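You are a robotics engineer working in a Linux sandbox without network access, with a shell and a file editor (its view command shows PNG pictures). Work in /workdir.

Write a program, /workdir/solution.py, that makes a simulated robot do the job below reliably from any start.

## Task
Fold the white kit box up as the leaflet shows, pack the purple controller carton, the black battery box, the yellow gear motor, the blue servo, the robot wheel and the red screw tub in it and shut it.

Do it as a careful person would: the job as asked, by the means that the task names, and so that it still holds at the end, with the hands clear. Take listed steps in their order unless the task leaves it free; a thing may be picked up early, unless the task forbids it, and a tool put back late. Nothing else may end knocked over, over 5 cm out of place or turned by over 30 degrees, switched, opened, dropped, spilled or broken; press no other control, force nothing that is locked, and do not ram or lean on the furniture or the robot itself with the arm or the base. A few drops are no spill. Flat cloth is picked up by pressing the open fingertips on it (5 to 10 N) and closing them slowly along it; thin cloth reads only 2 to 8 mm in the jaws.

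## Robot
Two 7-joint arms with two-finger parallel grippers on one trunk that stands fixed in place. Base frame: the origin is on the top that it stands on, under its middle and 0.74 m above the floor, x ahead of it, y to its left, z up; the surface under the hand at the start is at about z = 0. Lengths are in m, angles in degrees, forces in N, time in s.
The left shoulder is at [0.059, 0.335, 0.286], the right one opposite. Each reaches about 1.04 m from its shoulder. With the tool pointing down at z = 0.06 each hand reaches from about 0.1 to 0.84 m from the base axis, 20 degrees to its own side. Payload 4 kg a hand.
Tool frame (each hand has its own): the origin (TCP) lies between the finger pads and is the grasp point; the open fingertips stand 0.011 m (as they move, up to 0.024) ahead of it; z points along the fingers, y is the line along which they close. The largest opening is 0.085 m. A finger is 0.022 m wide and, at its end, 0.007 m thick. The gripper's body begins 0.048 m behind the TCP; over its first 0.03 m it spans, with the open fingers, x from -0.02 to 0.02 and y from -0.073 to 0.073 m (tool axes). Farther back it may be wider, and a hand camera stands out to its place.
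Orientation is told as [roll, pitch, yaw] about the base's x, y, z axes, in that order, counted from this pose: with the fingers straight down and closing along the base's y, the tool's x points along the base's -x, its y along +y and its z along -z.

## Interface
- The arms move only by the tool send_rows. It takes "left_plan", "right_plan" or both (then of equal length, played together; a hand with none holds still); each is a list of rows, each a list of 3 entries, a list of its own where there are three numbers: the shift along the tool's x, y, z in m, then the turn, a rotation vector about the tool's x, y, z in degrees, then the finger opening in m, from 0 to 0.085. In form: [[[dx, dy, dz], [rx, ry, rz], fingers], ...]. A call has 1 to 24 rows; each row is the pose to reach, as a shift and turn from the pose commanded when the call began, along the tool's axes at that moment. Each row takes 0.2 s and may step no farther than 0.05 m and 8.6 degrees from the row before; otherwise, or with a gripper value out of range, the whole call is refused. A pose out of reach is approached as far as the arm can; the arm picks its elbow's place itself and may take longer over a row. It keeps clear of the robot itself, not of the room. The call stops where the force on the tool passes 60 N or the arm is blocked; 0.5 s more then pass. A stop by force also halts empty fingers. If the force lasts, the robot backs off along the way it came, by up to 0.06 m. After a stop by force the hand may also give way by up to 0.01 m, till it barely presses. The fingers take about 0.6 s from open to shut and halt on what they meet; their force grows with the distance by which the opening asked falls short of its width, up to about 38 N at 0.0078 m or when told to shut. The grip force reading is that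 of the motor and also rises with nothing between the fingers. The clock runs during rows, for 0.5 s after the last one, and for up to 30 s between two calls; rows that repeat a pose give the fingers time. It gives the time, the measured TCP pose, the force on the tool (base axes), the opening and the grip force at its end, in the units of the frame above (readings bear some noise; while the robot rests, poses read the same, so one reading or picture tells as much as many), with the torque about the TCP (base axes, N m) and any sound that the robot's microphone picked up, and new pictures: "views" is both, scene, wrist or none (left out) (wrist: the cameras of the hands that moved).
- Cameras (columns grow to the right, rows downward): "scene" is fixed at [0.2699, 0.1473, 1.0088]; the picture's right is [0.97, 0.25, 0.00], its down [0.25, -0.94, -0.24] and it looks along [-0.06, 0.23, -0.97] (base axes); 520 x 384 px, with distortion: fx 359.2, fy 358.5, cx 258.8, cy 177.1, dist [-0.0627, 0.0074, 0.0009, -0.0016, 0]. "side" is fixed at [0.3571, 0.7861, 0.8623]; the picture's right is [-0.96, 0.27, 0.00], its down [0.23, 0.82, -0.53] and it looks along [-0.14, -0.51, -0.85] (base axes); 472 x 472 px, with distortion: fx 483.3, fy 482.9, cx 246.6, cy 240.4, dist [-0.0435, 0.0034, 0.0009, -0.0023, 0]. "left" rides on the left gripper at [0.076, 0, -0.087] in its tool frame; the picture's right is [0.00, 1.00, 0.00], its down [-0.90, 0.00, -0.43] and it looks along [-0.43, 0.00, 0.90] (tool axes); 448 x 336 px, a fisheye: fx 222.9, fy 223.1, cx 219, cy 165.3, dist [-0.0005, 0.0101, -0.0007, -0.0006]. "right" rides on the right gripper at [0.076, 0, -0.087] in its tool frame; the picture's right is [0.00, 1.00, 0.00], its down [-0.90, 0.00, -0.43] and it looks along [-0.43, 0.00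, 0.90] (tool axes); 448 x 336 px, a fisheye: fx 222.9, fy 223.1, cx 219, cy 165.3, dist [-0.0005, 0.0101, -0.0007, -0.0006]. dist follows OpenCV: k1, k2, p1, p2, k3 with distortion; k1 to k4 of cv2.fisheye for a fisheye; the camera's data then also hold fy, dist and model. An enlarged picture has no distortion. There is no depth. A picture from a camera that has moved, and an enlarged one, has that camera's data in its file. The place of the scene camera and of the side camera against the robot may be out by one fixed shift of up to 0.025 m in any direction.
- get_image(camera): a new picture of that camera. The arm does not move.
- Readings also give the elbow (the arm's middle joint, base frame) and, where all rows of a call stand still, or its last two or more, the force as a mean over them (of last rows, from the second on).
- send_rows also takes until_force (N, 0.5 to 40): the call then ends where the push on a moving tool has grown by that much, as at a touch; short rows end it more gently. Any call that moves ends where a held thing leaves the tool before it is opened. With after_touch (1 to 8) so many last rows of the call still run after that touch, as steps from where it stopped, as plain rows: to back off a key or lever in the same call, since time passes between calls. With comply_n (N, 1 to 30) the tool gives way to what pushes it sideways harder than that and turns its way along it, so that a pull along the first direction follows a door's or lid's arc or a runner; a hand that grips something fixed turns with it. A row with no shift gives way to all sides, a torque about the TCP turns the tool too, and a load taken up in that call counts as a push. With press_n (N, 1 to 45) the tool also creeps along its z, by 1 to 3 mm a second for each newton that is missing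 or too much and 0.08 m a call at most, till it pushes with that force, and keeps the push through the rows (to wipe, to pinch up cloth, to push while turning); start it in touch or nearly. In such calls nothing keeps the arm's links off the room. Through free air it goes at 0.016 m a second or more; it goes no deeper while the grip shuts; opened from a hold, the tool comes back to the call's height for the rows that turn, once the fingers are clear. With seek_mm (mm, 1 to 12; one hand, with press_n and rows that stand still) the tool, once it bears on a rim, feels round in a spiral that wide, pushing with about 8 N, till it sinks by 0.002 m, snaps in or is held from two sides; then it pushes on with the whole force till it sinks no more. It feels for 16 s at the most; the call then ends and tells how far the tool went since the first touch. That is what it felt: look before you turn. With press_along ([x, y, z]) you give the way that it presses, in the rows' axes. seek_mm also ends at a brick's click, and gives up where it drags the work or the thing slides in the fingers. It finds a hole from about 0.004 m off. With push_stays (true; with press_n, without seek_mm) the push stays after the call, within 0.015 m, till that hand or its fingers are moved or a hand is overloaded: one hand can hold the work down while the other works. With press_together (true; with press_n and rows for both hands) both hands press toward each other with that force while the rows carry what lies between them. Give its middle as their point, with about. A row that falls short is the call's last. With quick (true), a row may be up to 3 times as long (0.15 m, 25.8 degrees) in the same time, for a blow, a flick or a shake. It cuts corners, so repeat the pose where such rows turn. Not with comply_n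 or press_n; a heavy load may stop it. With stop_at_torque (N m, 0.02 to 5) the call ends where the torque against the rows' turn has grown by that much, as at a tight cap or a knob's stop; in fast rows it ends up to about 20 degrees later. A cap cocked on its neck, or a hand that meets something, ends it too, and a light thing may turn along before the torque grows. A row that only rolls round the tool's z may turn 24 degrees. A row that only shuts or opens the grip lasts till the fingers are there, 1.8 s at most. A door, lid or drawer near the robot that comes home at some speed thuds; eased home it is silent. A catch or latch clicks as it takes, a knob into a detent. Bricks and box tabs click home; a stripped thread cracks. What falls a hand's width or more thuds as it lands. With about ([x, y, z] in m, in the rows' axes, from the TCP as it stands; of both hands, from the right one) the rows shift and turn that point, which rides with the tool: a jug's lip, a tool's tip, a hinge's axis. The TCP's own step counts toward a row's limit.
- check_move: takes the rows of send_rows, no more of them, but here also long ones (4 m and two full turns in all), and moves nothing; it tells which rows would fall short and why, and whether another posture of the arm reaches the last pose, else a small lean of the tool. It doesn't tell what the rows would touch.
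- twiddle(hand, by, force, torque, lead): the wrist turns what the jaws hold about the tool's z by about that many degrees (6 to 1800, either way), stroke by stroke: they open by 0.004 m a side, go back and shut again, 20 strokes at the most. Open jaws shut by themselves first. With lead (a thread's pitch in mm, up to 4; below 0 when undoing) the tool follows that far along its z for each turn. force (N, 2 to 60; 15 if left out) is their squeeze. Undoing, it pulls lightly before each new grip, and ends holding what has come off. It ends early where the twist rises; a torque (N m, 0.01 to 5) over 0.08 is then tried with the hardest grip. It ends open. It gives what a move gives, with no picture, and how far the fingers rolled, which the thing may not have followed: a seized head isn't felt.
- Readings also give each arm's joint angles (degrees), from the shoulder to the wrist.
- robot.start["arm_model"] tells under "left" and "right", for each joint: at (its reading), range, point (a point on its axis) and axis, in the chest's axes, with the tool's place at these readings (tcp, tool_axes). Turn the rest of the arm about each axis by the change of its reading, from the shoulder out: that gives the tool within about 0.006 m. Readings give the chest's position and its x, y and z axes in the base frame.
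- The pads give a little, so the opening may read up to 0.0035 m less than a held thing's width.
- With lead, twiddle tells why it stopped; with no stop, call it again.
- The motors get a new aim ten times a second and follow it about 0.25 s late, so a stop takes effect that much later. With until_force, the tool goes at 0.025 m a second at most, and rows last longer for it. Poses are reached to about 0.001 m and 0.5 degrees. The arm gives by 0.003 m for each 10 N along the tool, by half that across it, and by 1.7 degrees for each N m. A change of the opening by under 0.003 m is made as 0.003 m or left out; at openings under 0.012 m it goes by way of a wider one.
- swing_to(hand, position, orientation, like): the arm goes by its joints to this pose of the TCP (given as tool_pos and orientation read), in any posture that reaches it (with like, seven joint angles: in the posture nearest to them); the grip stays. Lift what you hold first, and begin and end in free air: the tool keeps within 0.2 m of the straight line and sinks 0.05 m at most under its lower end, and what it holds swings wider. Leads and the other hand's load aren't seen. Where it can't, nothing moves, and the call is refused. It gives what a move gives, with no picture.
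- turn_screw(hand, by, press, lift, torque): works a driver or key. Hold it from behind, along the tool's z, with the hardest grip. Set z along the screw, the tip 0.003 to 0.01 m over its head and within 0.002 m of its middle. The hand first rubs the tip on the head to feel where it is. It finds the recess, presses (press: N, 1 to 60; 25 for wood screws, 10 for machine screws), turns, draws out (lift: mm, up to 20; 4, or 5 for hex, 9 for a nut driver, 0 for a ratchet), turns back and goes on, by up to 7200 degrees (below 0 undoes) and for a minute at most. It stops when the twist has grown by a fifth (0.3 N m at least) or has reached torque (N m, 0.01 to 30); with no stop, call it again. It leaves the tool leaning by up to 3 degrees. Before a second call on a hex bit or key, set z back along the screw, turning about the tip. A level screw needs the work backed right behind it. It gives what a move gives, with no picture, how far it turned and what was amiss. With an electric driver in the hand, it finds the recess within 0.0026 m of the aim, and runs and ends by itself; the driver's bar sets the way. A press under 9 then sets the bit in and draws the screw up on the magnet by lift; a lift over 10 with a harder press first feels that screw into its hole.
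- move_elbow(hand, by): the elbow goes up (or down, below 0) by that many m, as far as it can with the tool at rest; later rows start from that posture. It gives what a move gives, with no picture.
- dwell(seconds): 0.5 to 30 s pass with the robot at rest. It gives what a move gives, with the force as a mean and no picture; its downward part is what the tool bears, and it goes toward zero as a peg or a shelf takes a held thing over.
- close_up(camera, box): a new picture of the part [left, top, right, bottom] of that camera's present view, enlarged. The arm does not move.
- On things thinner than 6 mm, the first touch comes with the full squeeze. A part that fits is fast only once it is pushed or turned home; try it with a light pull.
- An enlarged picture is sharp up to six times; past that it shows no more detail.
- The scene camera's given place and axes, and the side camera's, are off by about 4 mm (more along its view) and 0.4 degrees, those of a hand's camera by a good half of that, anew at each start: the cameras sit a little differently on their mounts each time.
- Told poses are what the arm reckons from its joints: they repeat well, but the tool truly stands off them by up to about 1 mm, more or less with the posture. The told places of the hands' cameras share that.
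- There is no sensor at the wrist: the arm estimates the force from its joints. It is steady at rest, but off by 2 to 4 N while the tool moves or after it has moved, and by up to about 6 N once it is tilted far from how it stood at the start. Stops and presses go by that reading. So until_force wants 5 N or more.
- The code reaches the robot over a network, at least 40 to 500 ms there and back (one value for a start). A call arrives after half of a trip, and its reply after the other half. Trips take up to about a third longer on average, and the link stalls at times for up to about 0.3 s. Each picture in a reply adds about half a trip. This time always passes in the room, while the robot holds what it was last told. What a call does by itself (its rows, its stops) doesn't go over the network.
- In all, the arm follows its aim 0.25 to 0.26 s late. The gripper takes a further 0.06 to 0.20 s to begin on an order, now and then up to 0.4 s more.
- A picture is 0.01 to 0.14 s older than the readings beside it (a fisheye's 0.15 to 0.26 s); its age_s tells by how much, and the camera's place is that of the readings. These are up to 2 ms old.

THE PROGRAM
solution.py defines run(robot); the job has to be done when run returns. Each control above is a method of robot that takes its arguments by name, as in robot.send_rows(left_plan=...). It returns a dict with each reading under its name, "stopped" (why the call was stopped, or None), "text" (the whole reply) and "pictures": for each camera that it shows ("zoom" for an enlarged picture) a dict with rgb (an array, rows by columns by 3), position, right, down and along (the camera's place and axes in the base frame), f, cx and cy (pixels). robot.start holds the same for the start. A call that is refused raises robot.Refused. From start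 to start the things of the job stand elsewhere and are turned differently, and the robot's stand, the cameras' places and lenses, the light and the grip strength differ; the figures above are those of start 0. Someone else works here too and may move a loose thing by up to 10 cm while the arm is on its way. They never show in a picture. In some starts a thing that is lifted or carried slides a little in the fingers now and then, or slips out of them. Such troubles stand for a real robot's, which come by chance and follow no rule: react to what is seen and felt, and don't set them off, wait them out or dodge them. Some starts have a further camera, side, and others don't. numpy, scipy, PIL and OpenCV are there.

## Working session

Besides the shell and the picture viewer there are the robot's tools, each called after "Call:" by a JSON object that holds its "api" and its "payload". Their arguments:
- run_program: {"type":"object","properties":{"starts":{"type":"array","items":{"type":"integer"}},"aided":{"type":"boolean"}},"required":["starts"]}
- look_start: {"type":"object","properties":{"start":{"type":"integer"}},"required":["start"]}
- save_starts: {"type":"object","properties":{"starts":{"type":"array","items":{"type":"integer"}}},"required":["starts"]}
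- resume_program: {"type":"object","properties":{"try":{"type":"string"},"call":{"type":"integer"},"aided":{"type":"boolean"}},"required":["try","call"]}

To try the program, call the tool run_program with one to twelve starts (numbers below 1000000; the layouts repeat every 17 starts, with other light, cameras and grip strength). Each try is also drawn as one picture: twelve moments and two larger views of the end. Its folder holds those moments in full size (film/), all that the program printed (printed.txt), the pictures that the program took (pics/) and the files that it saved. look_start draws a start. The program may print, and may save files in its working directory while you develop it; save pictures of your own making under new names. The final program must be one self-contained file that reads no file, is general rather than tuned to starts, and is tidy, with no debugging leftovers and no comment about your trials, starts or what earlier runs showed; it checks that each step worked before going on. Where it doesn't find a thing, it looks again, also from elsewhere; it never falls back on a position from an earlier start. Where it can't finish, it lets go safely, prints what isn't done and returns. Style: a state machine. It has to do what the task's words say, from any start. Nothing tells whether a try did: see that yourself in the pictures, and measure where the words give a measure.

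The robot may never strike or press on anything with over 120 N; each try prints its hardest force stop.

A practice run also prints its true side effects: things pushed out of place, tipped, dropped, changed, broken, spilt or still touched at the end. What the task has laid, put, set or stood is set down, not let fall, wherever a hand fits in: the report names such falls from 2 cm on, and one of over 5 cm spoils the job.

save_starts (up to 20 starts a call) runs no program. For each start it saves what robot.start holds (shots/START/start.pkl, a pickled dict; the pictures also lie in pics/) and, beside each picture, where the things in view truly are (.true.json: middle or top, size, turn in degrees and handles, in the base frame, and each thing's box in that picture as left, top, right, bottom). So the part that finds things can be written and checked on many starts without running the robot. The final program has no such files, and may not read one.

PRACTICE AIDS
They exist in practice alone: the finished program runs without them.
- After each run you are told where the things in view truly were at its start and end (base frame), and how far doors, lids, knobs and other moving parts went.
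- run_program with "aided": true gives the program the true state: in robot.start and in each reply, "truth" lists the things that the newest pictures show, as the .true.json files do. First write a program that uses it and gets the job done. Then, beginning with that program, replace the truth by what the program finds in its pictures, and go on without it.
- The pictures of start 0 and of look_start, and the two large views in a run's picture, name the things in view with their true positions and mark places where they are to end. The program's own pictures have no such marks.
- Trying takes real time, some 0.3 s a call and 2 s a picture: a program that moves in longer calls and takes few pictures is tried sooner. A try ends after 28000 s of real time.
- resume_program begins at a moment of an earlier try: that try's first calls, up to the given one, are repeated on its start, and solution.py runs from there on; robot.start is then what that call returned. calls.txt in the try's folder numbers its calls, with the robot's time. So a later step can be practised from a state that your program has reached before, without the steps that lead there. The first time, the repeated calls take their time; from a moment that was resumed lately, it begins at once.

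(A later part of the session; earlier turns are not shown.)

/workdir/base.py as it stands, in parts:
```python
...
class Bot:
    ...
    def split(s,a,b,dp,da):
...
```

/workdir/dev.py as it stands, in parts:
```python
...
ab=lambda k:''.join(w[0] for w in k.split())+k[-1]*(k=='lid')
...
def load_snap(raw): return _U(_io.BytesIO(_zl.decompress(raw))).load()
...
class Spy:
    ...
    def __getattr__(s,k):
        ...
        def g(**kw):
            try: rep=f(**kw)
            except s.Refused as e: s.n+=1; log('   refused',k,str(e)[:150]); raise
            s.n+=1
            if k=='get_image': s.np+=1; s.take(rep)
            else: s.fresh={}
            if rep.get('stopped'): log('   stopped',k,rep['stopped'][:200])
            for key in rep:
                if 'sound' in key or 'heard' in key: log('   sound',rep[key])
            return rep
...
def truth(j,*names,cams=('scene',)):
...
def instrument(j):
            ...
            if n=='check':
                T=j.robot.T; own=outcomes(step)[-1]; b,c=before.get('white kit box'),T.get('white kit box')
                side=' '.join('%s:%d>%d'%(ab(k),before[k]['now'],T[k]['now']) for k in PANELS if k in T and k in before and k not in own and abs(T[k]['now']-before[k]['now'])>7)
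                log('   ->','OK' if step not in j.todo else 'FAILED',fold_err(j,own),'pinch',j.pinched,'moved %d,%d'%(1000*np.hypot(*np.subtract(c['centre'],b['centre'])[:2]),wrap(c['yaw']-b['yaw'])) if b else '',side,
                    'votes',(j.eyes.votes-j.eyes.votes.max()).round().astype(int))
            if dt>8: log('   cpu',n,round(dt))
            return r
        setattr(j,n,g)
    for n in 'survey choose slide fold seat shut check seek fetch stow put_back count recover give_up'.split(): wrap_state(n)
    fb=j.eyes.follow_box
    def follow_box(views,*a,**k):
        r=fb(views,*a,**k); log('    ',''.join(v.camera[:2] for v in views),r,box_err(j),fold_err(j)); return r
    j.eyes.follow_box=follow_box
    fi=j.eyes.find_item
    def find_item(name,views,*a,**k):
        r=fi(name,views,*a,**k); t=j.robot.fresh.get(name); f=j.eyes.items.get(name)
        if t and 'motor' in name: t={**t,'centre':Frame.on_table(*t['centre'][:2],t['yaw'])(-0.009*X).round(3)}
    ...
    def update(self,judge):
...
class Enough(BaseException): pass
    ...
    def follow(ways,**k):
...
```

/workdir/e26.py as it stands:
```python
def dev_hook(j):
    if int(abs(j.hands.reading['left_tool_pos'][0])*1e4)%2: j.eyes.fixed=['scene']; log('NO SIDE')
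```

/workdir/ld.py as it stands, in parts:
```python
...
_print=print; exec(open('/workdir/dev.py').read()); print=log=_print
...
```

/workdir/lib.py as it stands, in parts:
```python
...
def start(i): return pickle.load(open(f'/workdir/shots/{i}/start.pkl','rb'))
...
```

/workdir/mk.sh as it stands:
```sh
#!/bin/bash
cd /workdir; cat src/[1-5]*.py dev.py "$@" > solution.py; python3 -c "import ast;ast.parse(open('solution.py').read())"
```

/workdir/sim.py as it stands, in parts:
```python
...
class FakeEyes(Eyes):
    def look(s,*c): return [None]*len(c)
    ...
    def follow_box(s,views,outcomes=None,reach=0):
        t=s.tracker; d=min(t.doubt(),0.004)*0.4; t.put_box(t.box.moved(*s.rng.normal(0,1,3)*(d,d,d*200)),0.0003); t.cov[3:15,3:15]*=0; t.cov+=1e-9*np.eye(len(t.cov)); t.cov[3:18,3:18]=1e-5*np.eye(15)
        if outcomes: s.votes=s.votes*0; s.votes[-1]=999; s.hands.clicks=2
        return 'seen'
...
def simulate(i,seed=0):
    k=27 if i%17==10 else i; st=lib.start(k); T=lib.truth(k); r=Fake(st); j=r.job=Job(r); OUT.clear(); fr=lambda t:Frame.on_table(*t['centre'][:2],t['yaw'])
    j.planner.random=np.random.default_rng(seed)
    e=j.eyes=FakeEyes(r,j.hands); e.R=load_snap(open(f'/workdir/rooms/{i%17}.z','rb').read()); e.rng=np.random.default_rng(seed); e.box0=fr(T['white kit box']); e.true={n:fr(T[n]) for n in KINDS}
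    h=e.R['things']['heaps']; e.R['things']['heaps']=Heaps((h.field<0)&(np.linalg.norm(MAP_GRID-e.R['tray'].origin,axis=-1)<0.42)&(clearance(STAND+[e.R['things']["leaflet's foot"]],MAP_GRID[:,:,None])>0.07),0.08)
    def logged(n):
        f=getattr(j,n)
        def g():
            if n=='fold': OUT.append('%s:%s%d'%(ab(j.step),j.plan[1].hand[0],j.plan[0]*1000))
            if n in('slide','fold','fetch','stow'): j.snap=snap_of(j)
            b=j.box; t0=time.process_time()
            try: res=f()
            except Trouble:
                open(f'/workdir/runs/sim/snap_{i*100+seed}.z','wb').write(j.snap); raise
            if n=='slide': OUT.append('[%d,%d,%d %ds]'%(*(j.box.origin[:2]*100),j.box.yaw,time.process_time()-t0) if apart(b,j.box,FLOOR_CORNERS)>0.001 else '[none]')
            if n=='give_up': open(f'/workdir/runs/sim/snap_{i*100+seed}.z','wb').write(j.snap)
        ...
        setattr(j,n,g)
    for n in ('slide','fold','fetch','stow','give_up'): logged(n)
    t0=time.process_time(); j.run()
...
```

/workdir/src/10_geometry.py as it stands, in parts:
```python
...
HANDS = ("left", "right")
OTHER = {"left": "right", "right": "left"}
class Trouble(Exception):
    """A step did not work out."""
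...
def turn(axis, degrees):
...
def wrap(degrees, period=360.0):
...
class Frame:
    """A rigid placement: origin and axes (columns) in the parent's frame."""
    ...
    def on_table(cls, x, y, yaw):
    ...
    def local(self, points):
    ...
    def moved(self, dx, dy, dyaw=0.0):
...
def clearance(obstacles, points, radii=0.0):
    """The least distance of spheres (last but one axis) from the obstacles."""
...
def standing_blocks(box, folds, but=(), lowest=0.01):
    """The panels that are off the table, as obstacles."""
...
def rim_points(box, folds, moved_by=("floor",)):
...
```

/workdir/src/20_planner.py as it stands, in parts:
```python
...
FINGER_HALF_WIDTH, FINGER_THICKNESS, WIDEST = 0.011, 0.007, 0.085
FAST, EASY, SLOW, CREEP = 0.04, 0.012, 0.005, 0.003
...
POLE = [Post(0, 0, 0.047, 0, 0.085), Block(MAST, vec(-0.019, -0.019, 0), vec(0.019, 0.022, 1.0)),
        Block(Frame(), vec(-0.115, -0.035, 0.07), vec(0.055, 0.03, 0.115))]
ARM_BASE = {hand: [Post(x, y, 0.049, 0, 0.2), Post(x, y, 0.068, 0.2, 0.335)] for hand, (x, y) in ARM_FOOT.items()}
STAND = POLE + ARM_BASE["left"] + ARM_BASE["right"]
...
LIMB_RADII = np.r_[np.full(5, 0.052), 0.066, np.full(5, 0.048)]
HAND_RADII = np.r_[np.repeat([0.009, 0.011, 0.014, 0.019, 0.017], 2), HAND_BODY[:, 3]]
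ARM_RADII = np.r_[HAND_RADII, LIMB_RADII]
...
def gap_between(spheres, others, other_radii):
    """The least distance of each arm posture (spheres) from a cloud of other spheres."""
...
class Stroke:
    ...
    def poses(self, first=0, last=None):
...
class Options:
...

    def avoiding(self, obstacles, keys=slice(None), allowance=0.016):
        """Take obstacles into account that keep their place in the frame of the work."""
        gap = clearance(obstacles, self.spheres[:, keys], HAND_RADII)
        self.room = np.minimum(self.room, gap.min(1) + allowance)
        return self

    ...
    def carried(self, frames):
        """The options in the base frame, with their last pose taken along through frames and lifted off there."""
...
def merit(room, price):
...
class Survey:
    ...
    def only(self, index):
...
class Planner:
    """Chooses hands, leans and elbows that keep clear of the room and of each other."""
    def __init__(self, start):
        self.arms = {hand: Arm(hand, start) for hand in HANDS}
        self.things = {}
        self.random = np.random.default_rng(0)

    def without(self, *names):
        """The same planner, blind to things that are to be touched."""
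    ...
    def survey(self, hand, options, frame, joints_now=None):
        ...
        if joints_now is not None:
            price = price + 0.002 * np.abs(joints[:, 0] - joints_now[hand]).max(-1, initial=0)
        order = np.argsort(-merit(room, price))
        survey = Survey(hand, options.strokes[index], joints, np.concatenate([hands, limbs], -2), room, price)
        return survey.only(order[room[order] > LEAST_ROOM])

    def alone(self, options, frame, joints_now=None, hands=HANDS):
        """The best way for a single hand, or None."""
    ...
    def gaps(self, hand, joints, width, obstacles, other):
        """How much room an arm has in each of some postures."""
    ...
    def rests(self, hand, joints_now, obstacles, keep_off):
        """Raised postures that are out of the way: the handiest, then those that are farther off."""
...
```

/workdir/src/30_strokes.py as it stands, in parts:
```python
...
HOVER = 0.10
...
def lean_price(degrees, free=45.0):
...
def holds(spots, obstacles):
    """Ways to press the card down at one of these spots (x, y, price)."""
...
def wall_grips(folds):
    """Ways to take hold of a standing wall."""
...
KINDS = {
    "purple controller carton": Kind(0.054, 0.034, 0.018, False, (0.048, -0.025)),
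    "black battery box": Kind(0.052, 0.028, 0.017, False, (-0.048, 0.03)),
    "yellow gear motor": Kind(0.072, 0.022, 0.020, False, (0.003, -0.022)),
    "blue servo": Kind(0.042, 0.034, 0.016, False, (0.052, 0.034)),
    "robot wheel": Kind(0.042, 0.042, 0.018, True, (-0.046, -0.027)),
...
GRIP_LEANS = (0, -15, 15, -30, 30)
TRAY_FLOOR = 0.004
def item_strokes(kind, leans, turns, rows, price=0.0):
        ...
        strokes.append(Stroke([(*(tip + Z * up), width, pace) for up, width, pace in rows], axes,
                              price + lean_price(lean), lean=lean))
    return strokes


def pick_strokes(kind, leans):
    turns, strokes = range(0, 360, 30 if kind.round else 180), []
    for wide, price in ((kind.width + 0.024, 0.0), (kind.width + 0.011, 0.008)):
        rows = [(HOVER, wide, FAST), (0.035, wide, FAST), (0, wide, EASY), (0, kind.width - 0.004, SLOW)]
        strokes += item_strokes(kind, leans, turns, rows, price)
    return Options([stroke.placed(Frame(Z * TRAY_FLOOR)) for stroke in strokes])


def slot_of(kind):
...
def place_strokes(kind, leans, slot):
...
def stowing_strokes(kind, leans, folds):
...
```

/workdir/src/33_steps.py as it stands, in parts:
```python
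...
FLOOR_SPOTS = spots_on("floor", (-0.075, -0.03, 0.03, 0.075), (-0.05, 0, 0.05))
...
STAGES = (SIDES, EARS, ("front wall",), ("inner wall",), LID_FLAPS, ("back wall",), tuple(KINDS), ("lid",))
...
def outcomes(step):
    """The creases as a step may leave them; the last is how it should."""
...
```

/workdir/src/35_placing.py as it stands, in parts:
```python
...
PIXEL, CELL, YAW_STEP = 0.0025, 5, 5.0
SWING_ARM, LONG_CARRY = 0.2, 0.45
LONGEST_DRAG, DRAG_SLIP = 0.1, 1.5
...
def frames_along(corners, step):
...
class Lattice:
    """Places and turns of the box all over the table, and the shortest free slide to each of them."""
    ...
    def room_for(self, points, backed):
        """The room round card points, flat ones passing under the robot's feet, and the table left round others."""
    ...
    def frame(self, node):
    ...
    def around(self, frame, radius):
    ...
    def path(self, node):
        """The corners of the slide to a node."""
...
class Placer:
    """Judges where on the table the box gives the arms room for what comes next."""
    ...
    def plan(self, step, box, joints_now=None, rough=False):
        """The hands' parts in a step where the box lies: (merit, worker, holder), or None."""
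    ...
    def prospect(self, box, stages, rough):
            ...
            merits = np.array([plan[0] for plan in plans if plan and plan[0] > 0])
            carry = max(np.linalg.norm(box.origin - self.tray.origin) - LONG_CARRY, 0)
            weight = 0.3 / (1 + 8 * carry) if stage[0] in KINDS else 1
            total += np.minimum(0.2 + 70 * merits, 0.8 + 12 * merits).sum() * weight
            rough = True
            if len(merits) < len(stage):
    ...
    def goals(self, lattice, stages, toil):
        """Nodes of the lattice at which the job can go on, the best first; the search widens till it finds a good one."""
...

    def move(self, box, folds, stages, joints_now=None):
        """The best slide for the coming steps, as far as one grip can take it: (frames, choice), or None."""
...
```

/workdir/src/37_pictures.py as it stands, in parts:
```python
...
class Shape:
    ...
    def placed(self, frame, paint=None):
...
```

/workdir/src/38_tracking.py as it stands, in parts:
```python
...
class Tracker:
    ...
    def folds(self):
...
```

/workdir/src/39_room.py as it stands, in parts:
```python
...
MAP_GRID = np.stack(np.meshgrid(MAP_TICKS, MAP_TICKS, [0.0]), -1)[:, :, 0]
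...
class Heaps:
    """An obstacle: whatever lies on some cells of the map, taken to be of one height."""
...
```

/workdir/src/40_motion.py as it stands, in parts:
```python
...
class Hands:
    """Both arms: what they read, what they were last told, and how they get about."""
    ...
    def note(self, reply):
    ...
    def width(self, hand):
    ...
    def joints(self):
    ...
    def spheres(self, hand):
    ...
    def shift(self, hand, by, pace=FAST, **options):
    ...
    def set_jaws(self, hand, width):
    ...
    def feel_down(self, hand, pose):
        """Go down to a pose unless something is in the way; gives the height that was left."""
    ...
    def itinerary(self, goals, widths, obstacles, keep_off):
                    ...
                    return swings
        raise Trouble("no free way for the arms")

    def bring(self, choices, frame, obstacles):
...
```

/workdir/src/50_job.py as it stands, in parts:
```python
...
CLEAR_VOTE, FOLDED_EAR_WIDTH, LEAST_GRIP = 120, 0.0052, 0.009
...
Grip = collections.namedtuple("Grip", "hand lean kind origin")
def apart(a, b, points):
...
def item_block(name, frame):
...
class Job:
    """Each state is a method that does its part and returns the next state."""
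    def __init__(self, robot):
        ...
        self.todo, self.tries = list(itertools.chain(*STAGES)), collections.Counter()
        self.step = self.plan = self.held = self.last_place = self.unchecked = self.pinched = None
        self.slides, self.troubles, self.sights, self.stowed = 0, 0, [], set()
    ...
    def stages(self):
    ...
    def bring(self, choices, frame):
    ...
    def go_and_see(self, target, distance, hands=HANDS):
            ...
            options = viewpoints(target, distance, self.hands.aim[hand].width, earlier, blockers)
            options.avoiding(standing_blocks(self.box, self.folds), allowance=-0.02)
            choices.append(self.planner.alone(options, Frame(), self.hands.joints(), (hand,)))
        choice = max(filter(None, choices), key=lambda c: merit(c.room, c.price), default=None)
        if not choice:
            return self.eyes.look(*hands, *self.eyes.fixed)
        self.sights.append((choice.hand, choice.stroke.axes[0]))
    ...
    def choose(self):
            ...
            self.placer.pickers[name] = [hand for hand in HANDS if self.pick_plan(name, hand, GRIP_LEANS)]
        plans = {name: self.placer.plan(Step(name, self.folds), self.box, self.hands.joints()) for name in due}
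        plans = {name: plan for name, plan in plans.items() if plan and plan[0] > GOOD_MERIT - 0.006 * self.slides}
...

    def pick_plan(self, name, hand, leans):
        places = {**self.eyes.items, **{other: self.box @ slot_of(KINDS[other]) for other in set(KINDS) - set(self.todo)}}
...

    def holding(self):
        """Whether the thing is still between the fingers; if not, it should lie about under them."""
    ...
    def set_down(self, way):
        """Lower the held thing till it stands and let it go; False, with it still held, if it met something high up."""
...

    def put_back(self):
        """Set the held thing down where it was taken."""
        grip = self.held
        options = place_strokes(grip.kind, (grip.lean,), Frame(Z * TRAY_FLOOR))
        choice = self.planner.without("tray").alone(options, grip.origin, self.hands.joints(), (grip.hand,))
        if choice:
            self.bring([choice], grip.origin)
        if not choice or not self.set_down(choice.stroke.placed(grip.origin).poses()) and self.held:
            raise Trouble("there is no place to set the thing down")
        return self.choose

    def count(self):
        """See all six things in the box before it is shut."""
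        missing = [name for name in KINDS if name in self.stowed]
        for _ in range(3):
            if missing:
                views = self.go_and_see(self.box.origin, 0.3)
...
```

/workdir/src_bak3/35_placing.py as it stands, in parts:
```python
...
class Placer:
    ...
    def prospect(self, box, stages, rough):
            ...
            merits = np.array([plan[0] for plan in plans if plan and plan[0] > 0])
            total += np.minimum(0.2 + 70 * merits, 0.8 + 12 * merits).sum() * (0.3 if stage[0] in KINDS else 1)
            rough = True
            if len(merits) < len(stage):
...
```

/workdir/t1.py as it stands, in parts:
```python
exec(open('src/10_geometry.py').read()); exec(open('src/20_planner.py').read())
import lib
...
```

View /workdir/v/a.png

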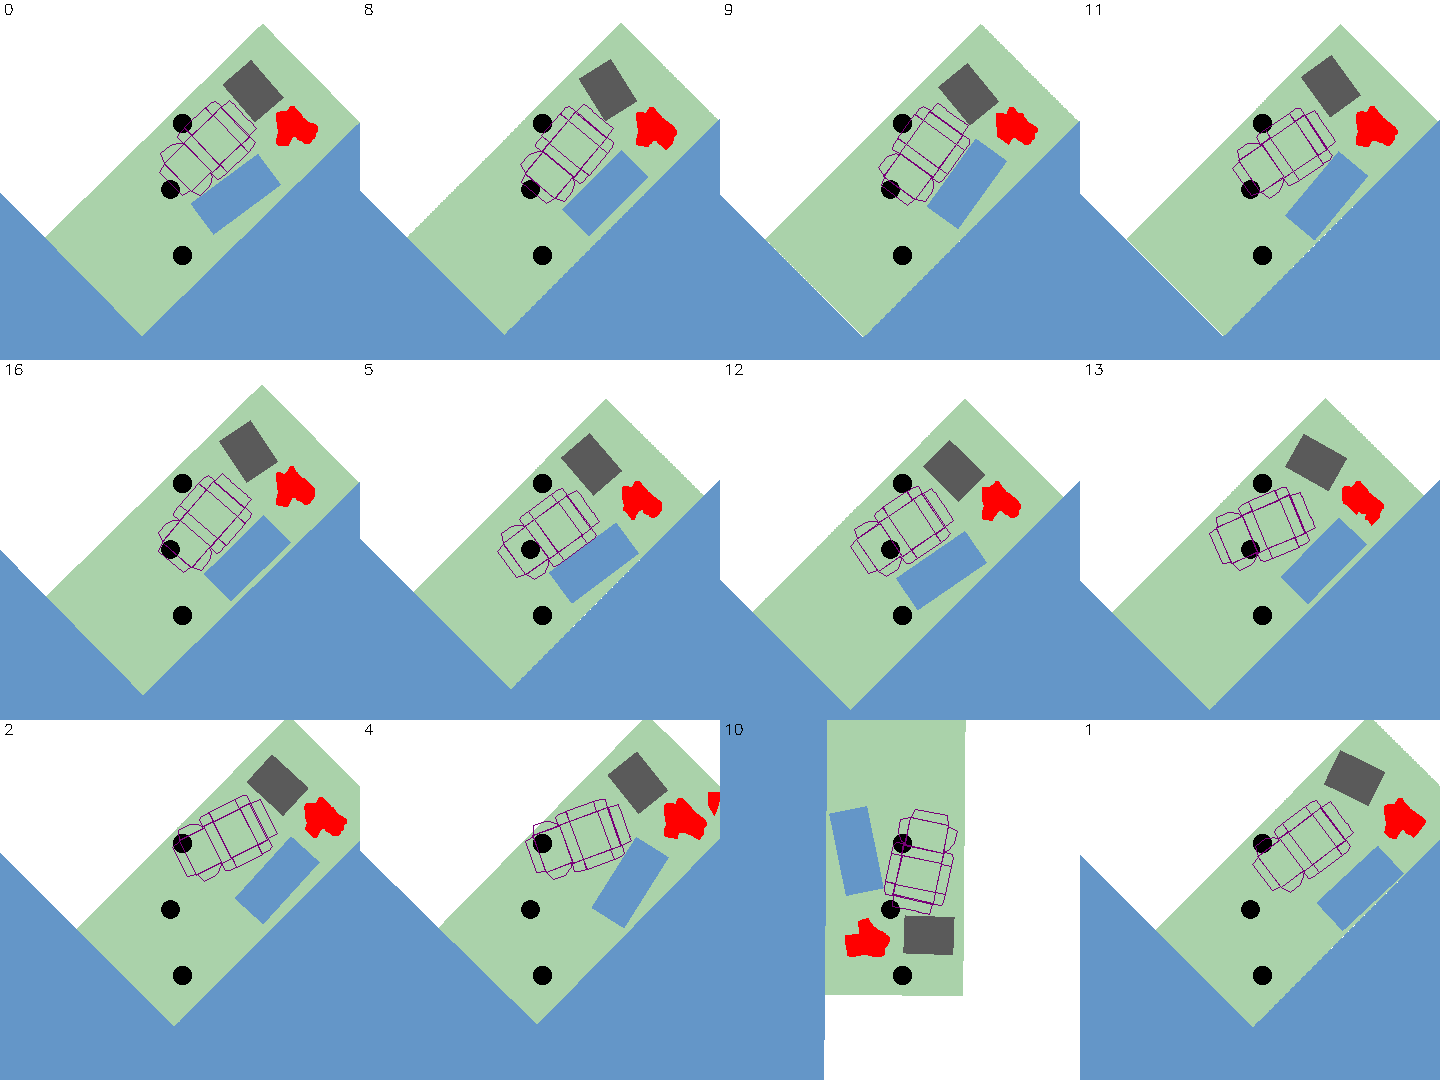

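```bash
cd /workdir && python3 - <<'E'
s=open('sim.py').read()
s=s.replace("; s.hands.clicks=2","")
s=s.replace("            b=j.box; t0=time.process_time()\n","            if n=='seat': j.hands.clicks=2\n            b=j.box; t0=time.process_time()\n").replace("('slide','fold','fetch','stow','give_up'): logged","('slide','fold','fetch','stow','seat','give_up'): logged")
open('sim.py','w').write(s)
E
cat > q7.py <<'E'
exec(open('/workdir/sim.py').read().split("if __name__")[0])
it=Hands.itinerary
def itin(s,goals,widths,obstacles,keep):
    try: return it(s,goals,widths,obstacles,keep)
    except Trouble:
        for h,g in goals.items():
            P=s.planner; other=s.spheres(OTHER[h])
            for nm,q in(('now',s.joints()[h]),('goal',g)):
                sp=P.arms[h].spheres(q[None],widths[h]); gr,up=sp[:,:len(HAND_RADII)],sp[:,len(HAND_RADII):len(HAND_RADII)+4]
                own=(np.linalg.norm(gr[:,:,None]-up[:,None],axis=-1)-HAND_RADII[:,None]-LIMB_RADII[0]).min()
                _print(h,nm,np.degrees(q).round(),'room',{k:round(float(clearance([o],sp,ARM_RADII)[0]),3) for k,o in P.things.items() if clearance([o],sp,ARM_RADII)[0]<0.03},'pole',clearance(POLE,sp,ARM_RADII),'other',gap_between(sp,other,ARM_RADII),'own',round(own,3),'top',gr[...,2].max().round(2),'base',clearance(ARM_BASE[h],gr,HAND_RADII))
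        raise
Hands.itinerary=itin
Job.choose=lambda s:None
for i in (4,7): simulate(i)
E
python3 q7.py 2>&1 | cut -c1-260
```

```text
left now [ -0. -15.  -0. 100.  -0.  95.  19.] room {} pole [0.2597] other [0.1006] own 0.14 top 0.72 base [0.1372]
left goal [89. 24.  0. 58. -8. 97. 90.] room {} pole [0.1102] other [-0.02] own 0.248 top 0.71 base [0.3618]
4 0 FAIL t=76 cpu=0 !looking round: no free way for the arms! 
left now [-16. -15.  -0. 100.  -0.  95.  -8.] room {} pole [0.2314] other [0.1047] own 0.138 top 0.72 base [0.1436]
left goal [ 56.   9.   0.  88. -21.  88.  35.] room {} pole [0.166] other [-0.0664] own 0.218 top 0.67 base [0.2678]
left now [ -53.   32.    0.   89.  -16.   97. -121.] room {} pole [0.3278] other [0.0752] own 0.169 top 0.48 base [0.2235]
left goal [  74.   38.    0.   90.   16.   97. -137.] room {} pole [0.168] other [-0.0735] own 0.164 top 0.42 base [0.1958]
left now [ -53.   32.    0.   89.  -16.   97. -121.] room {} pole [0.3278] other [0.0752] own 0.169 top 0.48 base [0.2235]
left goal [ 68.  14.   0. 105.  16.  91. -11.] room {} pole [0.1924] other [-0.0632] own 0.133 top 0.54 base [0.1527]
left now [-67.  11.   0. 109. -16.  89.  10.] room {} pole [0.2954] other [0.1086] own 0.123 top 0.54 base [0.1313]
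left goal [ 54.  34.   0.  84.  15.  99. 120.] room {} pole [0.2399] other [-0.0746] own 0.173 top 0.48 base [0.238]
7 0 FAIL t=118 cpu=1 !looking round: no free way for the arms! !looking round: no free way for the arms! !looking round: no free way for the arms! !looking round: no free way for the arms! 
```

```bash
cd /workdir && python3 - <<'E'
s=open('q7.py').read()
s=s.replace("        raise\n","""            o=OTHER[h]; R=P.rests(o,s.joints(),obstacles,np.r_[s.spheres(h),keep[h]]); _print('   other now',np.degrees(s.joints()[o]).round(),'gap',P.gaps(o,s.joints()[o][None],0.085,obstacles,s.spheres(h)),'rests',[np.degrees(r).round() for r in R])
        raise
""")
open('q7.py','w').write(s)
E
python3 q7.py 2>&1 | grep -v "^left" | cut -c1-260
```

```text
   other now [  56.   19.    0.   98.  -33.   42. -153.] gap [0.0926] rests []
4 0 FAIL t=76 cpu=0 !looking round: no free way for the arms! 
   other now [ 57.  27.   0.  75. -19.  66.  -7.] gap [0.0952] rests []
   other now [  75.   32.   -0.   62.    0.   73. -136.] gap [0.0672] rests []
   other now [  75.   32.   -0.   62.    0.   73. -136.] gap [0.0672] rests []
   other now [66. 45. -0. 37. -6. 93. 53.] gap [0.1006] rests []
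7 0 FAIL t=118 cpu=1 !looking round: no free way for the arms! !looking round: no free way for the arms! !looking round: no free way for the arms! !looking round: no free way for the arms! 
```

```bash
cd /workdir && cat > q8.py <<'E'
exec(open('/workdir/sim.py').read().split("if __name__")[0])
def setup(i):
    k=27 if i%17==10 else i; st=lib.start(k); T=lib.truth(k); R=load_snap(open(f'/workdir/rooms/{i%17}.z','rb').read())
    h=R['things']['heaps']; R['things']['heaps']=Heaps((h.field<0)&(np.linalg.norm(MAP_GRID-R['tray'].origin,axis=-1)<0.42)&(clearance(STAND+[R['things']["leaflet's foot"]],MAP_GRID[:,:,None])>0.07),0.08)
    P=Planner(st); P.things=R['things']; pl=Placer(P); pl.table,pl.tray=R['table'],R['tray']; t=T['white kit box']
    return pl,Frame.on_table(*t['centre'][:2],t['yaw'])
if __name__=='__main__':
  for i in map(int,sys.argv[1:]):
    pl,box=setup(i); folds={}; out=[]; rng=np.random.default_rng(0); t0=time.process_time()
    for stage in STAGES:
        lat=Lattice(box,pl.planner.room,pl.table,rim_points(Frame(),folds),True)
        for name in stage[:1] if stage[0] in KINDS else stage:
            st=pl.ahead[name]; fit=np.minimum(lat.room_for(st.sweep,st.backing),lat.room)[:72]
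            idx=np.argwhere(fit>0.005); home=lat.nodes[np.abs(lat.marks).sum(1).argmin()]
            fr=[lat.base.moved(*((n[1:]-home[1:])*CELL*PIXEL),lat.yaws[n[0]]) for n in idx[rng.permutation(len(idx))[:6000]]]
            fr=[f for f in fr if np.linalg.norm(f.origin-pl.tray.origin)<0.56]; N=len(fr); fr=fr[:250]
            m=np.array([(pl.plan(st,f,rough=True) or [-1])[0] for f in fr]+[-1]); b=[fr[k] for k in np.argsort(-m)[:3] if m[k]>-1]
            full=[((pl.plan(st,f) or [-1])[0],f) for f in b]; v,f=max(full,key=lambda p:p[0],default=(-1,box))
            out.append('%s %d/%d m%d(%d,%d,%d)'%(ab(name),(m>0.004).sum(),len(fr),v*1000,*(f.origin[:2]*100),f.yaw))
        for name in stage: folds.update(outcomes(name)[-1])
    _print(i,'cpu',round(time.process_time()-t0),' | '.join(out),flush=True)
E
(timeout 570 python3 q8.py 0 8 5 13 > o1.txt 2>&1 & timeout 570 python3 q8.py 12 9 11 16 > o2.txt 2>&1; wait); cat o1.txt o2.txt
```

```text
0 cpu 112 ls 184/250 m26(4,20,154) | rs 124/250 m21(7,20,-46) | lfe 153/250 m27(22,27,39) | rfe 192/250 m25(17,24,49) | lbe 52/250 m21(-4,18,39) | rbe 70/250 m20(1,17,144) | fw 164/203 m25(20,18,119) | iw 90/250 m22(27,25,79) | lw 169/250 m26(7,31,-131) | rw 145/250 m26(7,15,-36) | tf 163/250 m25(0,19,129) | bw 58/183 m19(10,12,-51) | pcc 202/250 m19(23,26,139) | ld 45/178 m20(14,17,-61)
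8 cpu 117 ls 193/250 m26(4,15,170) | rs 153/250 m27(4,10,5) | lfe 132/250 m26(19,23,145) | rfe 140/250 m27(4,18,20) | lbe 68/250 m23(-5,16,40) | rbe 91/250 m18(11,17,115) | fw 216/250 m25(19,17,120) | iw 84/250 m22(25,22,75) | lw 169/250 m27(4,10,155) | rw 140/250 m24(22,19,130) | tf 159/250 m24(8,12,-59) | bw 80/246 m19(8,12,-54) | pcc 201/250 m19(13,13,-40) | ld 41/250 m19(15,17,-59)
5 cpu 118 ls 119/250 m27(6,19,151) | rs 114/250 m27(2,10,6) | lfe 84/250 m26(12,17,126) | rfe 57/250 m28(12,18,46) | lbe 132/250 m25(-6,11,56) | rbe 93/250 m22(9,13,121) | fw 197/240 m24(13,14,101) | iw 48/250 m22(20,16,51) | lw 174/250 m27(0,4,96) | rw 167/250 m24(20,23,136) | tf 176/250 m25(2,-2,-34) | bw 27/193 m15(21,15,86) | pcc 104/250 m19(-4,15,26) | ld 40/190 m15(-6,17,41)
13 cpu 111 ls 145/250 m27(4,21,148) | rs 108/250 m27(0,9,13) | lfe 105/250 m27(-4,16,-61) | rfe 97/250 m28(14,18,48) | lbe 87/250 m25(-11,10,58) | rbe 84/250 m21(0,16,88) | fw 173/199 m24(12,15,98) | iw 49/250 m19(24,22,68) | lw 158/250 m27(0,1,98) | rw 175/250 m25(23,19,128) | tf 146/250 m25(19,6,63) | bw 21/112 m17(9,10,-56) | pcc 127/250 m19(-6,17,48) | ld 27/122 m16(-6,18,43)
12 cpu 92 ls 126/250 m27(4,20,159) | rs 114/250 m25(0,10,14) | lfe 47/250 m27(-5,14,-55) | rfe 74/250 m27(3,19,19) | lbe 131/250 m25(-10,10,54) | rbe 118/250 m21(9,12,114) | fw 85/107 m23(2,16,74) | iw 33/183 m21(15,13,44) | lw 147/199 m27(-1,1,89) | rw 170/236 m24(21,19,114) | tf 96/135 m25(0,18,129) | bw 14/122 m14(-1,17,79) | pcc 126/250 m19(42,56,-40) | ld 33/121 m21(-7,18,44)
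9 cpu 97 ls 183/250 m26(4,15,169) | rs 137/250 m25(2,8,4) | lfe 117/250 m26(2,22,-40) | rfe 123/250 m26(1,19,14) | lbe 71/250 m23(-5,14,34) | rbe 98/250 m21(10,16,114) | fw 153/197 m23(15,19,129) | iw 44/250 m12(24,30,49) | lw 161/250 m26(5,30,-131) | rw 114/250 m24(20,24,139) | tf 130/250 m24(0,18,129) | bw 34/162 m19(10,12,-50) | pcc 186/246 m19(16,13,-35) | ld 30/188 m14(1,16,79)
11 cpu 132 ls 189/250 m27(5,19,159) | rs 140/250 m24(5,10,14) | lfe 149/250 m26(19,22,139) | rfe 155/250 m27(17,22,69) | lbe 91/250 m23(22,24,129) | rbe 91/250 m22(6,9,-60) | fw 211/250 m25(20,17,119) | iw 87/250 m24(23,21,69) | lw 189/250 m25(-2,16,109) | rw 138/250 m27(22,32,169) | tf 165/250 m24(13,12,-50) | bw 99/250 m23(15,11,-35) | pcc 198/250 m19(21,16,-10) | ld 66/250 m21(28,22,19)
16 cpu 127 ls 179/250 m26(4,15,168) | rs 137/250 m23(2,9,-1) | lfe 143/250 m26(17,15,134) | rfe 156/250 m28(10,15,39) | lbe 95/250 m23(20,19,134) | rbe 99/250 m24(7,9,-61) | fw 231/250 m25(21,16,114) | iw 95/250 m24(25,18,58) | lw 172/250 m25(1,16,-86) | rw 132/250 m26(23,29,149) | tf 150/250 m24(31,21,99) | bw 93/250 m19(24,15,89) | pcc 204/250 m19(14,11,-46) | ld 49/250 m20(13,17,-61)
```

```bash
cd /workdir && python3 - <<'E'
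def sub(p,*pairs):
    s=open(p).read()
    for a,b in pairs:
        assert s.count(a)==1,(p,a,s.count(a)); s=s.replace(a,b)
    open(p,'w').write(s)
open('ed.py','w').write('''def sub(p,*pairs):
    p='/workdir/src/'+[f for f in __import__('os').listdir('/workdir/src') if f.startswith(p)][0] if p[0].isdigit() else p
    s=open(p).read()
    for a,b in pairs:
        assert s.count(a)==1,(p,a,s.count(a)); s=s.replace(a,b)
    open(p,'w').write(s)
''')
s=open('src/35_placing.py').read()
i=s.index("    def move(self")
s=s[:i]+'''    def first_leg(self, frames, grips, joints_now):
        """The part of a slide that one grip can take, if other grips can take the rest: (frames, choice), or None."""
        for count in dict.fromkeys(max(2, round(share * len(frames))) for share in (1, 0.8, 0.6, 0.4, 0.2)):
            part = frames[:count]
            choice = self.planner.alone(grips.carried(part[:-1:2] + part[-1:]), Frame(), joints_now)
            if choice:
                return (part, choice) if count == len(frames) or self.first_leg(frames[count - 1:], grips, None) else None
        return None

    def first_drag(self, frames, joints_now):
        """The part of a straight slide that one pressing fingertip can take: (frames, choice), or None."""
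        for share in (1, 0.7, 0.4):
            part = frames[:max(2, round(share * min(len(frames), LONGEST_DRAG / 0.01 + 1)))]
            overshot = Frame(part[0].origin + DRAG_SLIP * (part[-1].origin - part[0].origin), part[0].axes)
            choice = self.planner.alone(holds(FLOOR_SPOTS, []).carried([part[0], overshot]), Frame(), joints_now)
            if choice:
                return part, choice
        return None

    def move(self, box, folds, stages, joints_now=None):
        """The best slide for the coming steps, as far as one hold can take it: (frames, choice), or None."""
        grips, failed = wall_grips(folds), []
        lattice = Lattice(box, self.planner.room, self.table, rim_points(Frame(), folds), grips is not None)
        carry = np.linalg.norm(lattice.marks[:, 1:] - lattice.base.local(self.tray.origin)[:2], axis=1)
        toil = (2 if grips else 5) * lattice.way + 15 * np.maximum(carry - LONG_CARRY, 0)
        for node in self.goals(lattice, stages, toil):
            if len(failed) < 12 and lattice.way[node] > 0 and not any(node in near for near in failed):
                corners, self.goal = lattice.path(node), lattice.frame(node)
                leg = (self.first_leg(frames_along(corners, 0.02), grips, joints_now) if grips
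                       else self.first_drag(frames_along(corners[:2], 0.01), joints_now))
                if leg:
                    return leg
                failed.append(lattice.around(self.goal, 0.03))
        return None
'''
s=s.replace("SWING_ARM, LONG_CARRY = 0.2, 0.45","SWING_ARM, LONG_CARRY = 0.2, 0.48")
s=s.replace("""            carry = max(np.linalg.norm(box.origin - self.tray.origin) - LONG_CARRY, 0)
            weight = 0.3 / (1 + 8 * carry) if stage[0] in KINDS else 1
            total += np.minimum(0.2 + 70 * merits, 0.8 + 12 * merits).sum() * weight
""","""            total += np.minimum(0.2 + 70 * merits, 0.8 + 12 * merits).sum() * (0.3 if stage[0] in KINDS else 1)
""")
open('src/35_placing.py','w').write(s)
sub('src/20_planner.py',
('''        self.things = {}
''','''        self.things, self.shunned = {}, {hand: [] for hand in HANDS}
'''),
('''            price = price + 0.002 * np.abs(joints[:, 0] - joints_now[hand]).max(-1, initial=0)
''','''            price = price + 0.002 * np.abs(joints[:, 0] - joints_now[hand]).max(-1, initial=0)
            for posture in self.shunned[hand]:
                price = price + 0.01 * np.exp(-np.sum((joints[:, 0] - posture) ** 2, -1) / 0.6)
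'''),
('''    def avoiding(self, obstacles, keys=slice(None), allowance=0.016):
        """Take obstacles into account that keep their place in the frame of the work."""
        gap = clearance(obstacles, self.spheres[:, keys], HAND_RADII)
        self.room = np.minimum(self.room, gap.min(1) + allowance)
''','''    def avoiding(self, obstacles, keys=slice(None), allowance=0.016, weight=1):
        """Take obstacles into account that keep their place in the frame of the work."""
        gap = clearance(obstacles, self.spheres[:, keys], HAND_RADII)
        self.room = np.minimum(self.room, weight * gap.min(1) + allowance)
'''))
sub('src/40_motion.py',
('''        raise Trouble("no free way for the arms")
''','''        for hand, goal in goals.items():
            self.planner.shunned[hand].append(goal)
        raise Trouble("no free way for the arms")
'''))
sub('src/50_job.py',
('''            options.avoiding(standing_blocks(self.box, self.folds), allowance=-0.02)
            choices.append(self.planner.alone(options, Frame(), self.hands.joints(), (hand,)))
''','''            options.avoiding(standing_blocks(self.box, self.folds), allowance=-0.02)
            survey = self.planner.survey(hand, options, Frame(), self.hands.joints())
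            free = gap_between(survey.spheres, self.hands.spheres(OTHER[hand]), ARM_RADII)[:, 0] > 0.03 if survey else []
            choices += list(survey.only(free))[:1] + [choice._replace(price=choice.price + 0.008) for choice in list(survey)[:1]]
'''),
('''        choice = max(filter(None, choices), key=''','''        choice = max(choices, key='''))
E
cat > q9.py <<'E'
exec(open('/workdir/q8.py').read().split("if __name__")[0])
pl,box=setup(2)
for n in KINDS:
    st=pl.ahead[n]; o=st.work
    folds={}
    for name in itertools.chain(*STAGES[:6]): folds.update(outcomes(name)[-1])
    gap=clearance(standing_blocks(Frame(),folds),o.spheres,HAND_RADII).min(1)
    _print(n,[(s.note['lean'],round(g*1000)) for s,g in zip(o.strokes,gap)])
E
python3 q9.py
```

```text
Traceback (most recent call last):
  File "/workdir/q9.py", line 1, in <module>
    exec(open('/workdir/q8.py').read().split("if __name__")[0])
    ~~~~^^^^^^^^^^^^^^^^^^^^^^^^^^^^^^^^^^^^^^^^^^^^^^^^^^^^^^^
  File "<string>", line 1
    exec(open('/workdir/sim.py').read().split("
                                              ^
SyntaxError: unterminated string literal (detected at line 1)
```

```bash
cd /workdir && sed -i 's/split("if __name__")\[0\]/rsplit("if __name__",1)[0]/' q9.py && python3 q9.py
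```

```text
purple controller carton [(0, 4), (0, 4), (-15, 4), (-15, 4), (15, 4), (15, 4), (-30, 0), (-30, 2), (30, 2), (30, 0)]
black battery box [(0, 5), (0, 5), (-15, 6), (-15, 6), (15, 6), (15, 6), (-30, 2), (-30, -2), (30, -2), (30, 4)]
yellow gear motor [(0, 30), (0, 30), (-15, 16), (-15, 37), (15, 39), (15, 16), (-30, 3), (-30, 29), (30, 36), (30, 3)]
blue servo [(0, 0), (0, 0), (-15, 1), (-15, 1), (15, 1), (15, 1), (-30, -2), (-30, -5), (30, -5), (30, -1)]
robot wheel [(0, 3), (0, 3), (-15, 4), (-15, 4), (15, 4), (15, 4), (-30, -2), (-30, 2), (30, 2), (30, -2)]
red screw tub [(0, 16), (0, 16), (-15, 20), (-15, 4), (15, 4), (15, 28), (-30, -5), (-30, -8), (30, -8), (30, 21)]
```

```bash
cd /workdir && python3 - <<'E'
from ed import sub
sub('30',("avoiding(standing_blocks(Frame(), folds))\n","avoiding(standing_blocks(Frame(), folds), allowance=0.022, weight=3)\n"))
sub('50',('''            free = gap_between(survey.spheres, self.hands.spheres(OTHER[hand]), ARM_RADII)[:, 0] > 0.03 if survey else []
            choices += list(survey.only(free))[:1] + [choice._replace(price=choice.price + 0.008) for choice in list(survey)[:1]]
''','''            gaps = gap_between(survey.spheres, self.hands.spheres(OTHER[hand]), ARM_RADII)[:, 0]
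            choices += [choice._replace(price=choice.price + 0.008 * (gap < 0.03)) for choice, gap in zip(survey, gaps)]
'''),
('''        gap = clearance(obstacles + standing_blocks(self.box, self.folds), item(options.spheres), HAND_RADII).min(1)
''','''        gap = clearance(obstacles + standing_blocks(self.box, self.folds), item(options.spheres), HAND_RADII).min(1)
'''))
E
cat > S.sh <<'E'
#!/bin/bash
# S.sh layouts... : sim in the background on both cores -> o1.txt
cd /workdir; : > o1.txt; printf '%s\n' "$@" | xargs -P2 -I{} sh -c 'timeout 900 python3 sim.py {} 2>&1 | tail -4 >> o1.txt'; sort -n o1.txt
E
chmod +x S.sh; ./S.sh 0 5 8 12 9 13 11 16
```

```text
Still running in the background as job /tmp/bash_jobs.1000/0e0ea9781d14 (pid 10236).
```

```bash
cd /workdir && sort -n o1.txt
```

```text
0 0 OK t=869 cpu=117 [22,25,133 3s] ls:r10 [22,27,43 13s] rs:l7 lfe:r23 rfe:r12 [8,16,28 2s] [6,16,23 2s] lbe:r0 [12,16,-40 4s] rbe:l19 [18,26,70 6s] fw:l3 [24,25,35 7s] iw:r10 rw:l9 [13,12,-59 7s] lw:l21 tf:l13 [17,14,-54 10s] bw:l15 + + [18,16,-19 2s] + + + + [17,17,-20 2s] [18,16,-19 3s] ld:l5 
5 0 OK t=860 cpu=130 [13,14,125 2s] ls:l4 [4,7,120 7s] rs:r15 [14,15,131 7s] lfe:l19 rbe:r8 [14,11,121 3s] rfe:r11 [15,15,132 2s] lbe:r5 [13,13,127 11s] fw:l13 [16,14,68 10s] [13,13,68 10s] iw:r0 lw:l15 [18,14,88 3s] rw:l8 [23,15,87 4s] tf:r11 bw:r9 + + + + + + [24,16,87 5s] [23,16,87 5s] ld:r0 {'back of the room bw rows': -19, 'stand ld rows': -10}
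8 0 OK t=911 cpu=153 [20,22,139 7s] ls:r14 [18,22,49 12s] rs:l13 rfe:l18 lfe:r11 [12,17,49 2s] lbe:r14 [15,21,10 3s] rbe:r9 [17,22,21 10s] [16,21,21 10s] fw:r1 [21,21,31 9s] iw:r6 [9,12,-48 7s] lw:l17 tf:l17 rw:r11 bw:l14 + [17,13,-23 8s] + + + + + + [17,14,-19 5s] [18,14,-9 4s] ld:l3 
9 0 OK t=927 cpu=146 [18,23,143 3s] ls:r2 [17,24,53 11s] [11,32,33 9s] [11,32,28 10s] rs:r-2 rfe:r13 rbe:l11 lfe:r9 [10,17,45 4s] lbe:r8 [10,18,45 6s] fw:r4 [11,13,66 9s] [11,14,71 9s] iw:r-2 lw:l15 [19,16,90 3s] tf:r5 [19,16,95 2s] [17,14,84 3s] rw:l-3 [17,12,74 5s] bw:r6 + + + + + + [5,15,83 3s] ld:l3 {'back of the room bw rows': -38}
11 0 OK t=859 cpu=114 ls:r15 [20,22,53 10s] rs:l11 rfe:l22 lfe:r10 [18,20,54 2s] [17,19,54 2s] lbe:r5 [16,19,9 6s] rbe:r3 [17,21,10 12s] fw:r3 [18,16,0 9s] iw:r13 rw:r12 [12,14,-64 9s] lw:l21 tf:l14 [11,13,-63 10s] bw:r11 + + + [19,14,-13 3s] + + + ld:l11 
12 0 OK t=1061 cpu=208 [12,15,123 2s] ls:r7 [2,4,128 5s] rs:r14 [-8,9,68 9s] lbe:l20 rbe:l21 [-9,13,58 6s] rfe:r14 [-23,-8,151 58s] [-28,-15,-138 25s] lfe:l21 fw:l13 [-29,-15,-142 12s] iw:l2 rw:r18 tf:r10 lw:l15 [-14,4,74 8s] [-5,18,54 3s] bw:l2 + + + + + + [-5,18,49 4s] ld:l6 {'stand bw rows': -19, 'stand bw swing': -7}
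13 0 OK t=1014 cpu=153 [15,15,112 4s] ls:r16 [16,17,47 8s] rs:l8 rfe:r17 lfe:r10 [13,17,52 3s] lbe:r13 [-4,16,53 7s] [-2,18,68 6s] rbe:l14 [0,17,70 15s] fw:r11 [9,15,75 9s] [10,14,70 8s] iw:r1 lw:l15 [20,8,65 3s] tf:r17 [16,13,84 4s] [17,14,84 3s] [18,15,89 3s] rw:l-3 [23,15,84 6s] bw:r9 + + + + + + [24,16,89 2s] ld:r4 {'back of the room bw rows': -29, 'stand ld rows': -5}
16 0 OK t=879 cpu=113 [20,18,138 4s] ls:l9 [19,22,48 9s] rs:l12 rfe:l20 lfe:r15 [18,18,48 3s] lbe:r15 [16,18,9 6s] rbe:r3 [16,15,-4 12s] fw:r5 [15,14,-5 8s] iw:r6 rw:r14 [12,10,-54 10s] lw:l21 tf:l19 bw:r11 + + + [20,11,-30 3s] + + + [20,10,-30 3s] [17,15,-50 3s] ld:l5 
```

```bash
cd /workdir && python3 - <<'E'
from ed import sub
s=open('src/50_job.py').read()
a=s.index("    def pick_plan(self"); b=s.index("    def holding(self")
s=s[:a]+'''    def other_things(self, name):
        places = {**self.eyes.items, **{other: self.box @ slot_of(KINDS[other]) for other in set(KINDS) - set(self.todo)}}
        return [item_block(other, frame) for other, frame in places.items() if other != name]

    def pick_plan(self, name, hand, leans, by_its_ends=False):
        item, options = self.eyes.items[name], pick_strokes(KINDS[name], leans, by_its_ends)
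        obstacles = self.other_things(name) + standing_blocks(self.box, self.folds)
        options.room = np.minimum(options.room, 2 * clearance(obstacles, item(options.spheres), HAND_RADII).min(1) + 0.016)
        return self.planner.without("tray").alone(options, item, self.hands.joints(), (hand,))

    def place_plan(self, grip, joints):
        options = stowing_strokes(grip.kind, (grip.lean,), self.folds)
        return self.planner.alone(options, self.box, {grip.hand: joints}, (grip.hand,))

    def fetch(self):
        """Take the next thing up, in a way in which it can be put into the box."""
        pairs = []
        for hand, lean in itertools.product(self.placer.pickers[self.step], GRIP_LEANS):
            pick = self.pick_plan(self.step, hand, (lean,))
            place = pick and self.place_plan(Grip(hand, lean, KINDS[self.step], None), pick.joints[-1])
            if place:
                pairs.append((merit(min(pick.room, place.room), pick.price + place.price), pick))
        if not pairs:
            return self.slide
        return self.stow if self.take(max(pairs, key=lambda pair: pair[0])[1]) else self.choose

    def unblock(self):
        """No finger gets down beside the things that are left: take one by its ends and set it apart."""
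        for name, hand in itertools.product(self.stages()[0], HANDS):
            pick = self.pick_plan(name, hand, GRIP_LEANS, by_its_ends=True)
            if pick:
                self.step = name
                return self.put_back if self.take(pick) else self.choose
        self.tries[self.step] += 1
        del self.eyes.items[self.step]
        return self.slide

    def take(self, pick):
        """Look again from above, since the thing may have been moved, and take it up; true if it is held."""
        name, eyes, hands, hand = self.step, self.eyes, self.hands, pick.hand
        kind, planned = KINDS[name], eyes.items.pop(name)
        self.last_place = planned.origin
        self.tries[name] += 0.5
        self.bring([pick], planned)
        seen = eyes.find_item(name, eyes.look(hand), planned.origin, 0.14)
        if not seen and self.overlooked != name:
            self.overlooked = name
            return False
        found, self.overlooked = eyes.items.setdefault(name, planned), None
        item = Frame(found.origin, planned.axes @ turn(Z, 0.0 if kind.round else wrap(found.yaw - planned.yaw, 180)))
        if apart(planned, item, np.r_[[X, -X]] * 0.05) > 0.02:
            return False
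        way = pick.stroke.placed(item).poses()
        del eyes.items[name]
        hands.follow({hand: way[:2]})
        if hands.feel_down(hand, way[2]) < 0.006:
            hands.follow({hand: way[3:]})
            hands.set_jaws(hand, 0.0)
            if LEAST_GRIP < hands.width(hand) < way[2].width - 0.002:
                facing = Frame(item.origin, turn(Z, pick.stroke.note["yaw"]) @ item.axes)
                self.held = Grip(hand, pick.stroke.note["lean"], kind._replace(width=hands.width(hand)), facing)
                hands.shift(hand, Z * HOVER, 0.02)
                return True
        hands.set_jaws(hand, way[0].width)
        hands.follow({hand: way[:1]})
        return False

'''+s[b:]
a=s.index("    def put_back(self"); b=s.index("    def count(self")
s=s[:a]+'''    def put_back(self):
        """Set the held thing down where the tray has most room."""
        grip, others = self.held, self.other_things(self.step)
        spots = self.eyes.tray([(x, y, 0) for x in np.linspace(-0.05, 0.05, 5) for y in np.linspace(-0.08, 0.08, 7)])
        room = np.minimum(clearance(others, spots[:, None]), 0.06) - 0.05 * np.linalg.norm(spots - grip.origin.origin, axis=1)
        options = place_strokes(grip.kind, (grip.lean,), Frame(Z * TRAY_FLOOR))
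        for spot in [*spots[np.argsort(-room)[:4]], grip.origin.origin]:
            frame = Frame(spot, grip.origin.axes)
            choice = self.planner.without("tray").alone(options, frame, self.hands.joints(), (grip.hand,))
            if choice:
                self.bring([choice], frame)
                if self.set_down(choice.stroke.placed(frame).poses()) or not self.held:
                    return self.choose
        raise Trouble("there is no place to set the thing down")

'''+s[b:]
open('src/50_job.py','w').write(s)
sub('50',
("self.unchecked = self.pinched = None","self.unchecked = self.pinched = self.overlooked = None"),
('''        plans = {name: self.placer.plan(Step''','''        if self.step in KINDS and not any(self.placer.pickers[name] for name in due):
            return self.unblock
        plans = {name: self.placer.plan(Step'''))
sub('30',
('''price + lean_price(lean), lean=lean))''','''price + lean_price(lean), lean=lean, yaw=yaw))'''),
('''def pick_strokes(kind, leans):
    turns, strokes = range(0, 360, 30 if kind.round else 180), []
    for wide, price in ((kind.width + 0.024, 0.0), (kind.width + 0.011, 0.008)):
        rows = [(HOVER, wide, FAST), (0.035, wide, FAST), (0, wide, EASY), (0, kind.width - 0.004, SLOW)]
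''','''def pick_strokes(kind, leans, by_its_ends):
    turns, strokes = range(90 * by_its_ends, 360, 30 if kind.round else 180), []
    span = kind.length if by_its_ends else kind.width
    for wide, price in ((min(span + 0.024, WIDEST), 0.0), (span + 0.011, 0.008)):
        rows = [(HOVER, wide, FAST), (0.035, wide, FAST), (0, wide, EASY), (0, span - 0.004, SLOW)]
'''))
sub('dev.py',
("fetch stow put_back","fetch unblock stow put_back"),
("""            s.n+=1
            if k=='get_image'""","""            s.n+=1
            if k in('send_rows','swing_to'):
                with open('moves.pkl','ab') as fh: _pk.dump((s.n,k,kw,{q:v for q,v in rep.items() if q not in('pictures','truth','text')}),fh)
            if k=='get_image'"""))
E
timeout 300 python3 sim.py 2 && ./mk.sh e26.py
```

```text
2 0 OK t=660 cpu=62 rs:l19 ls:r19 lbe:r24 rfe:l22 lfe:l15 [31,40,88 8s] rbe:l7 fw:l10 iw:r8 [43,39,119 9s] lw:r21 tf:r22 rw:l20 [36,42,60 7s] bw:l22 + + + + + + ld:l21 
```

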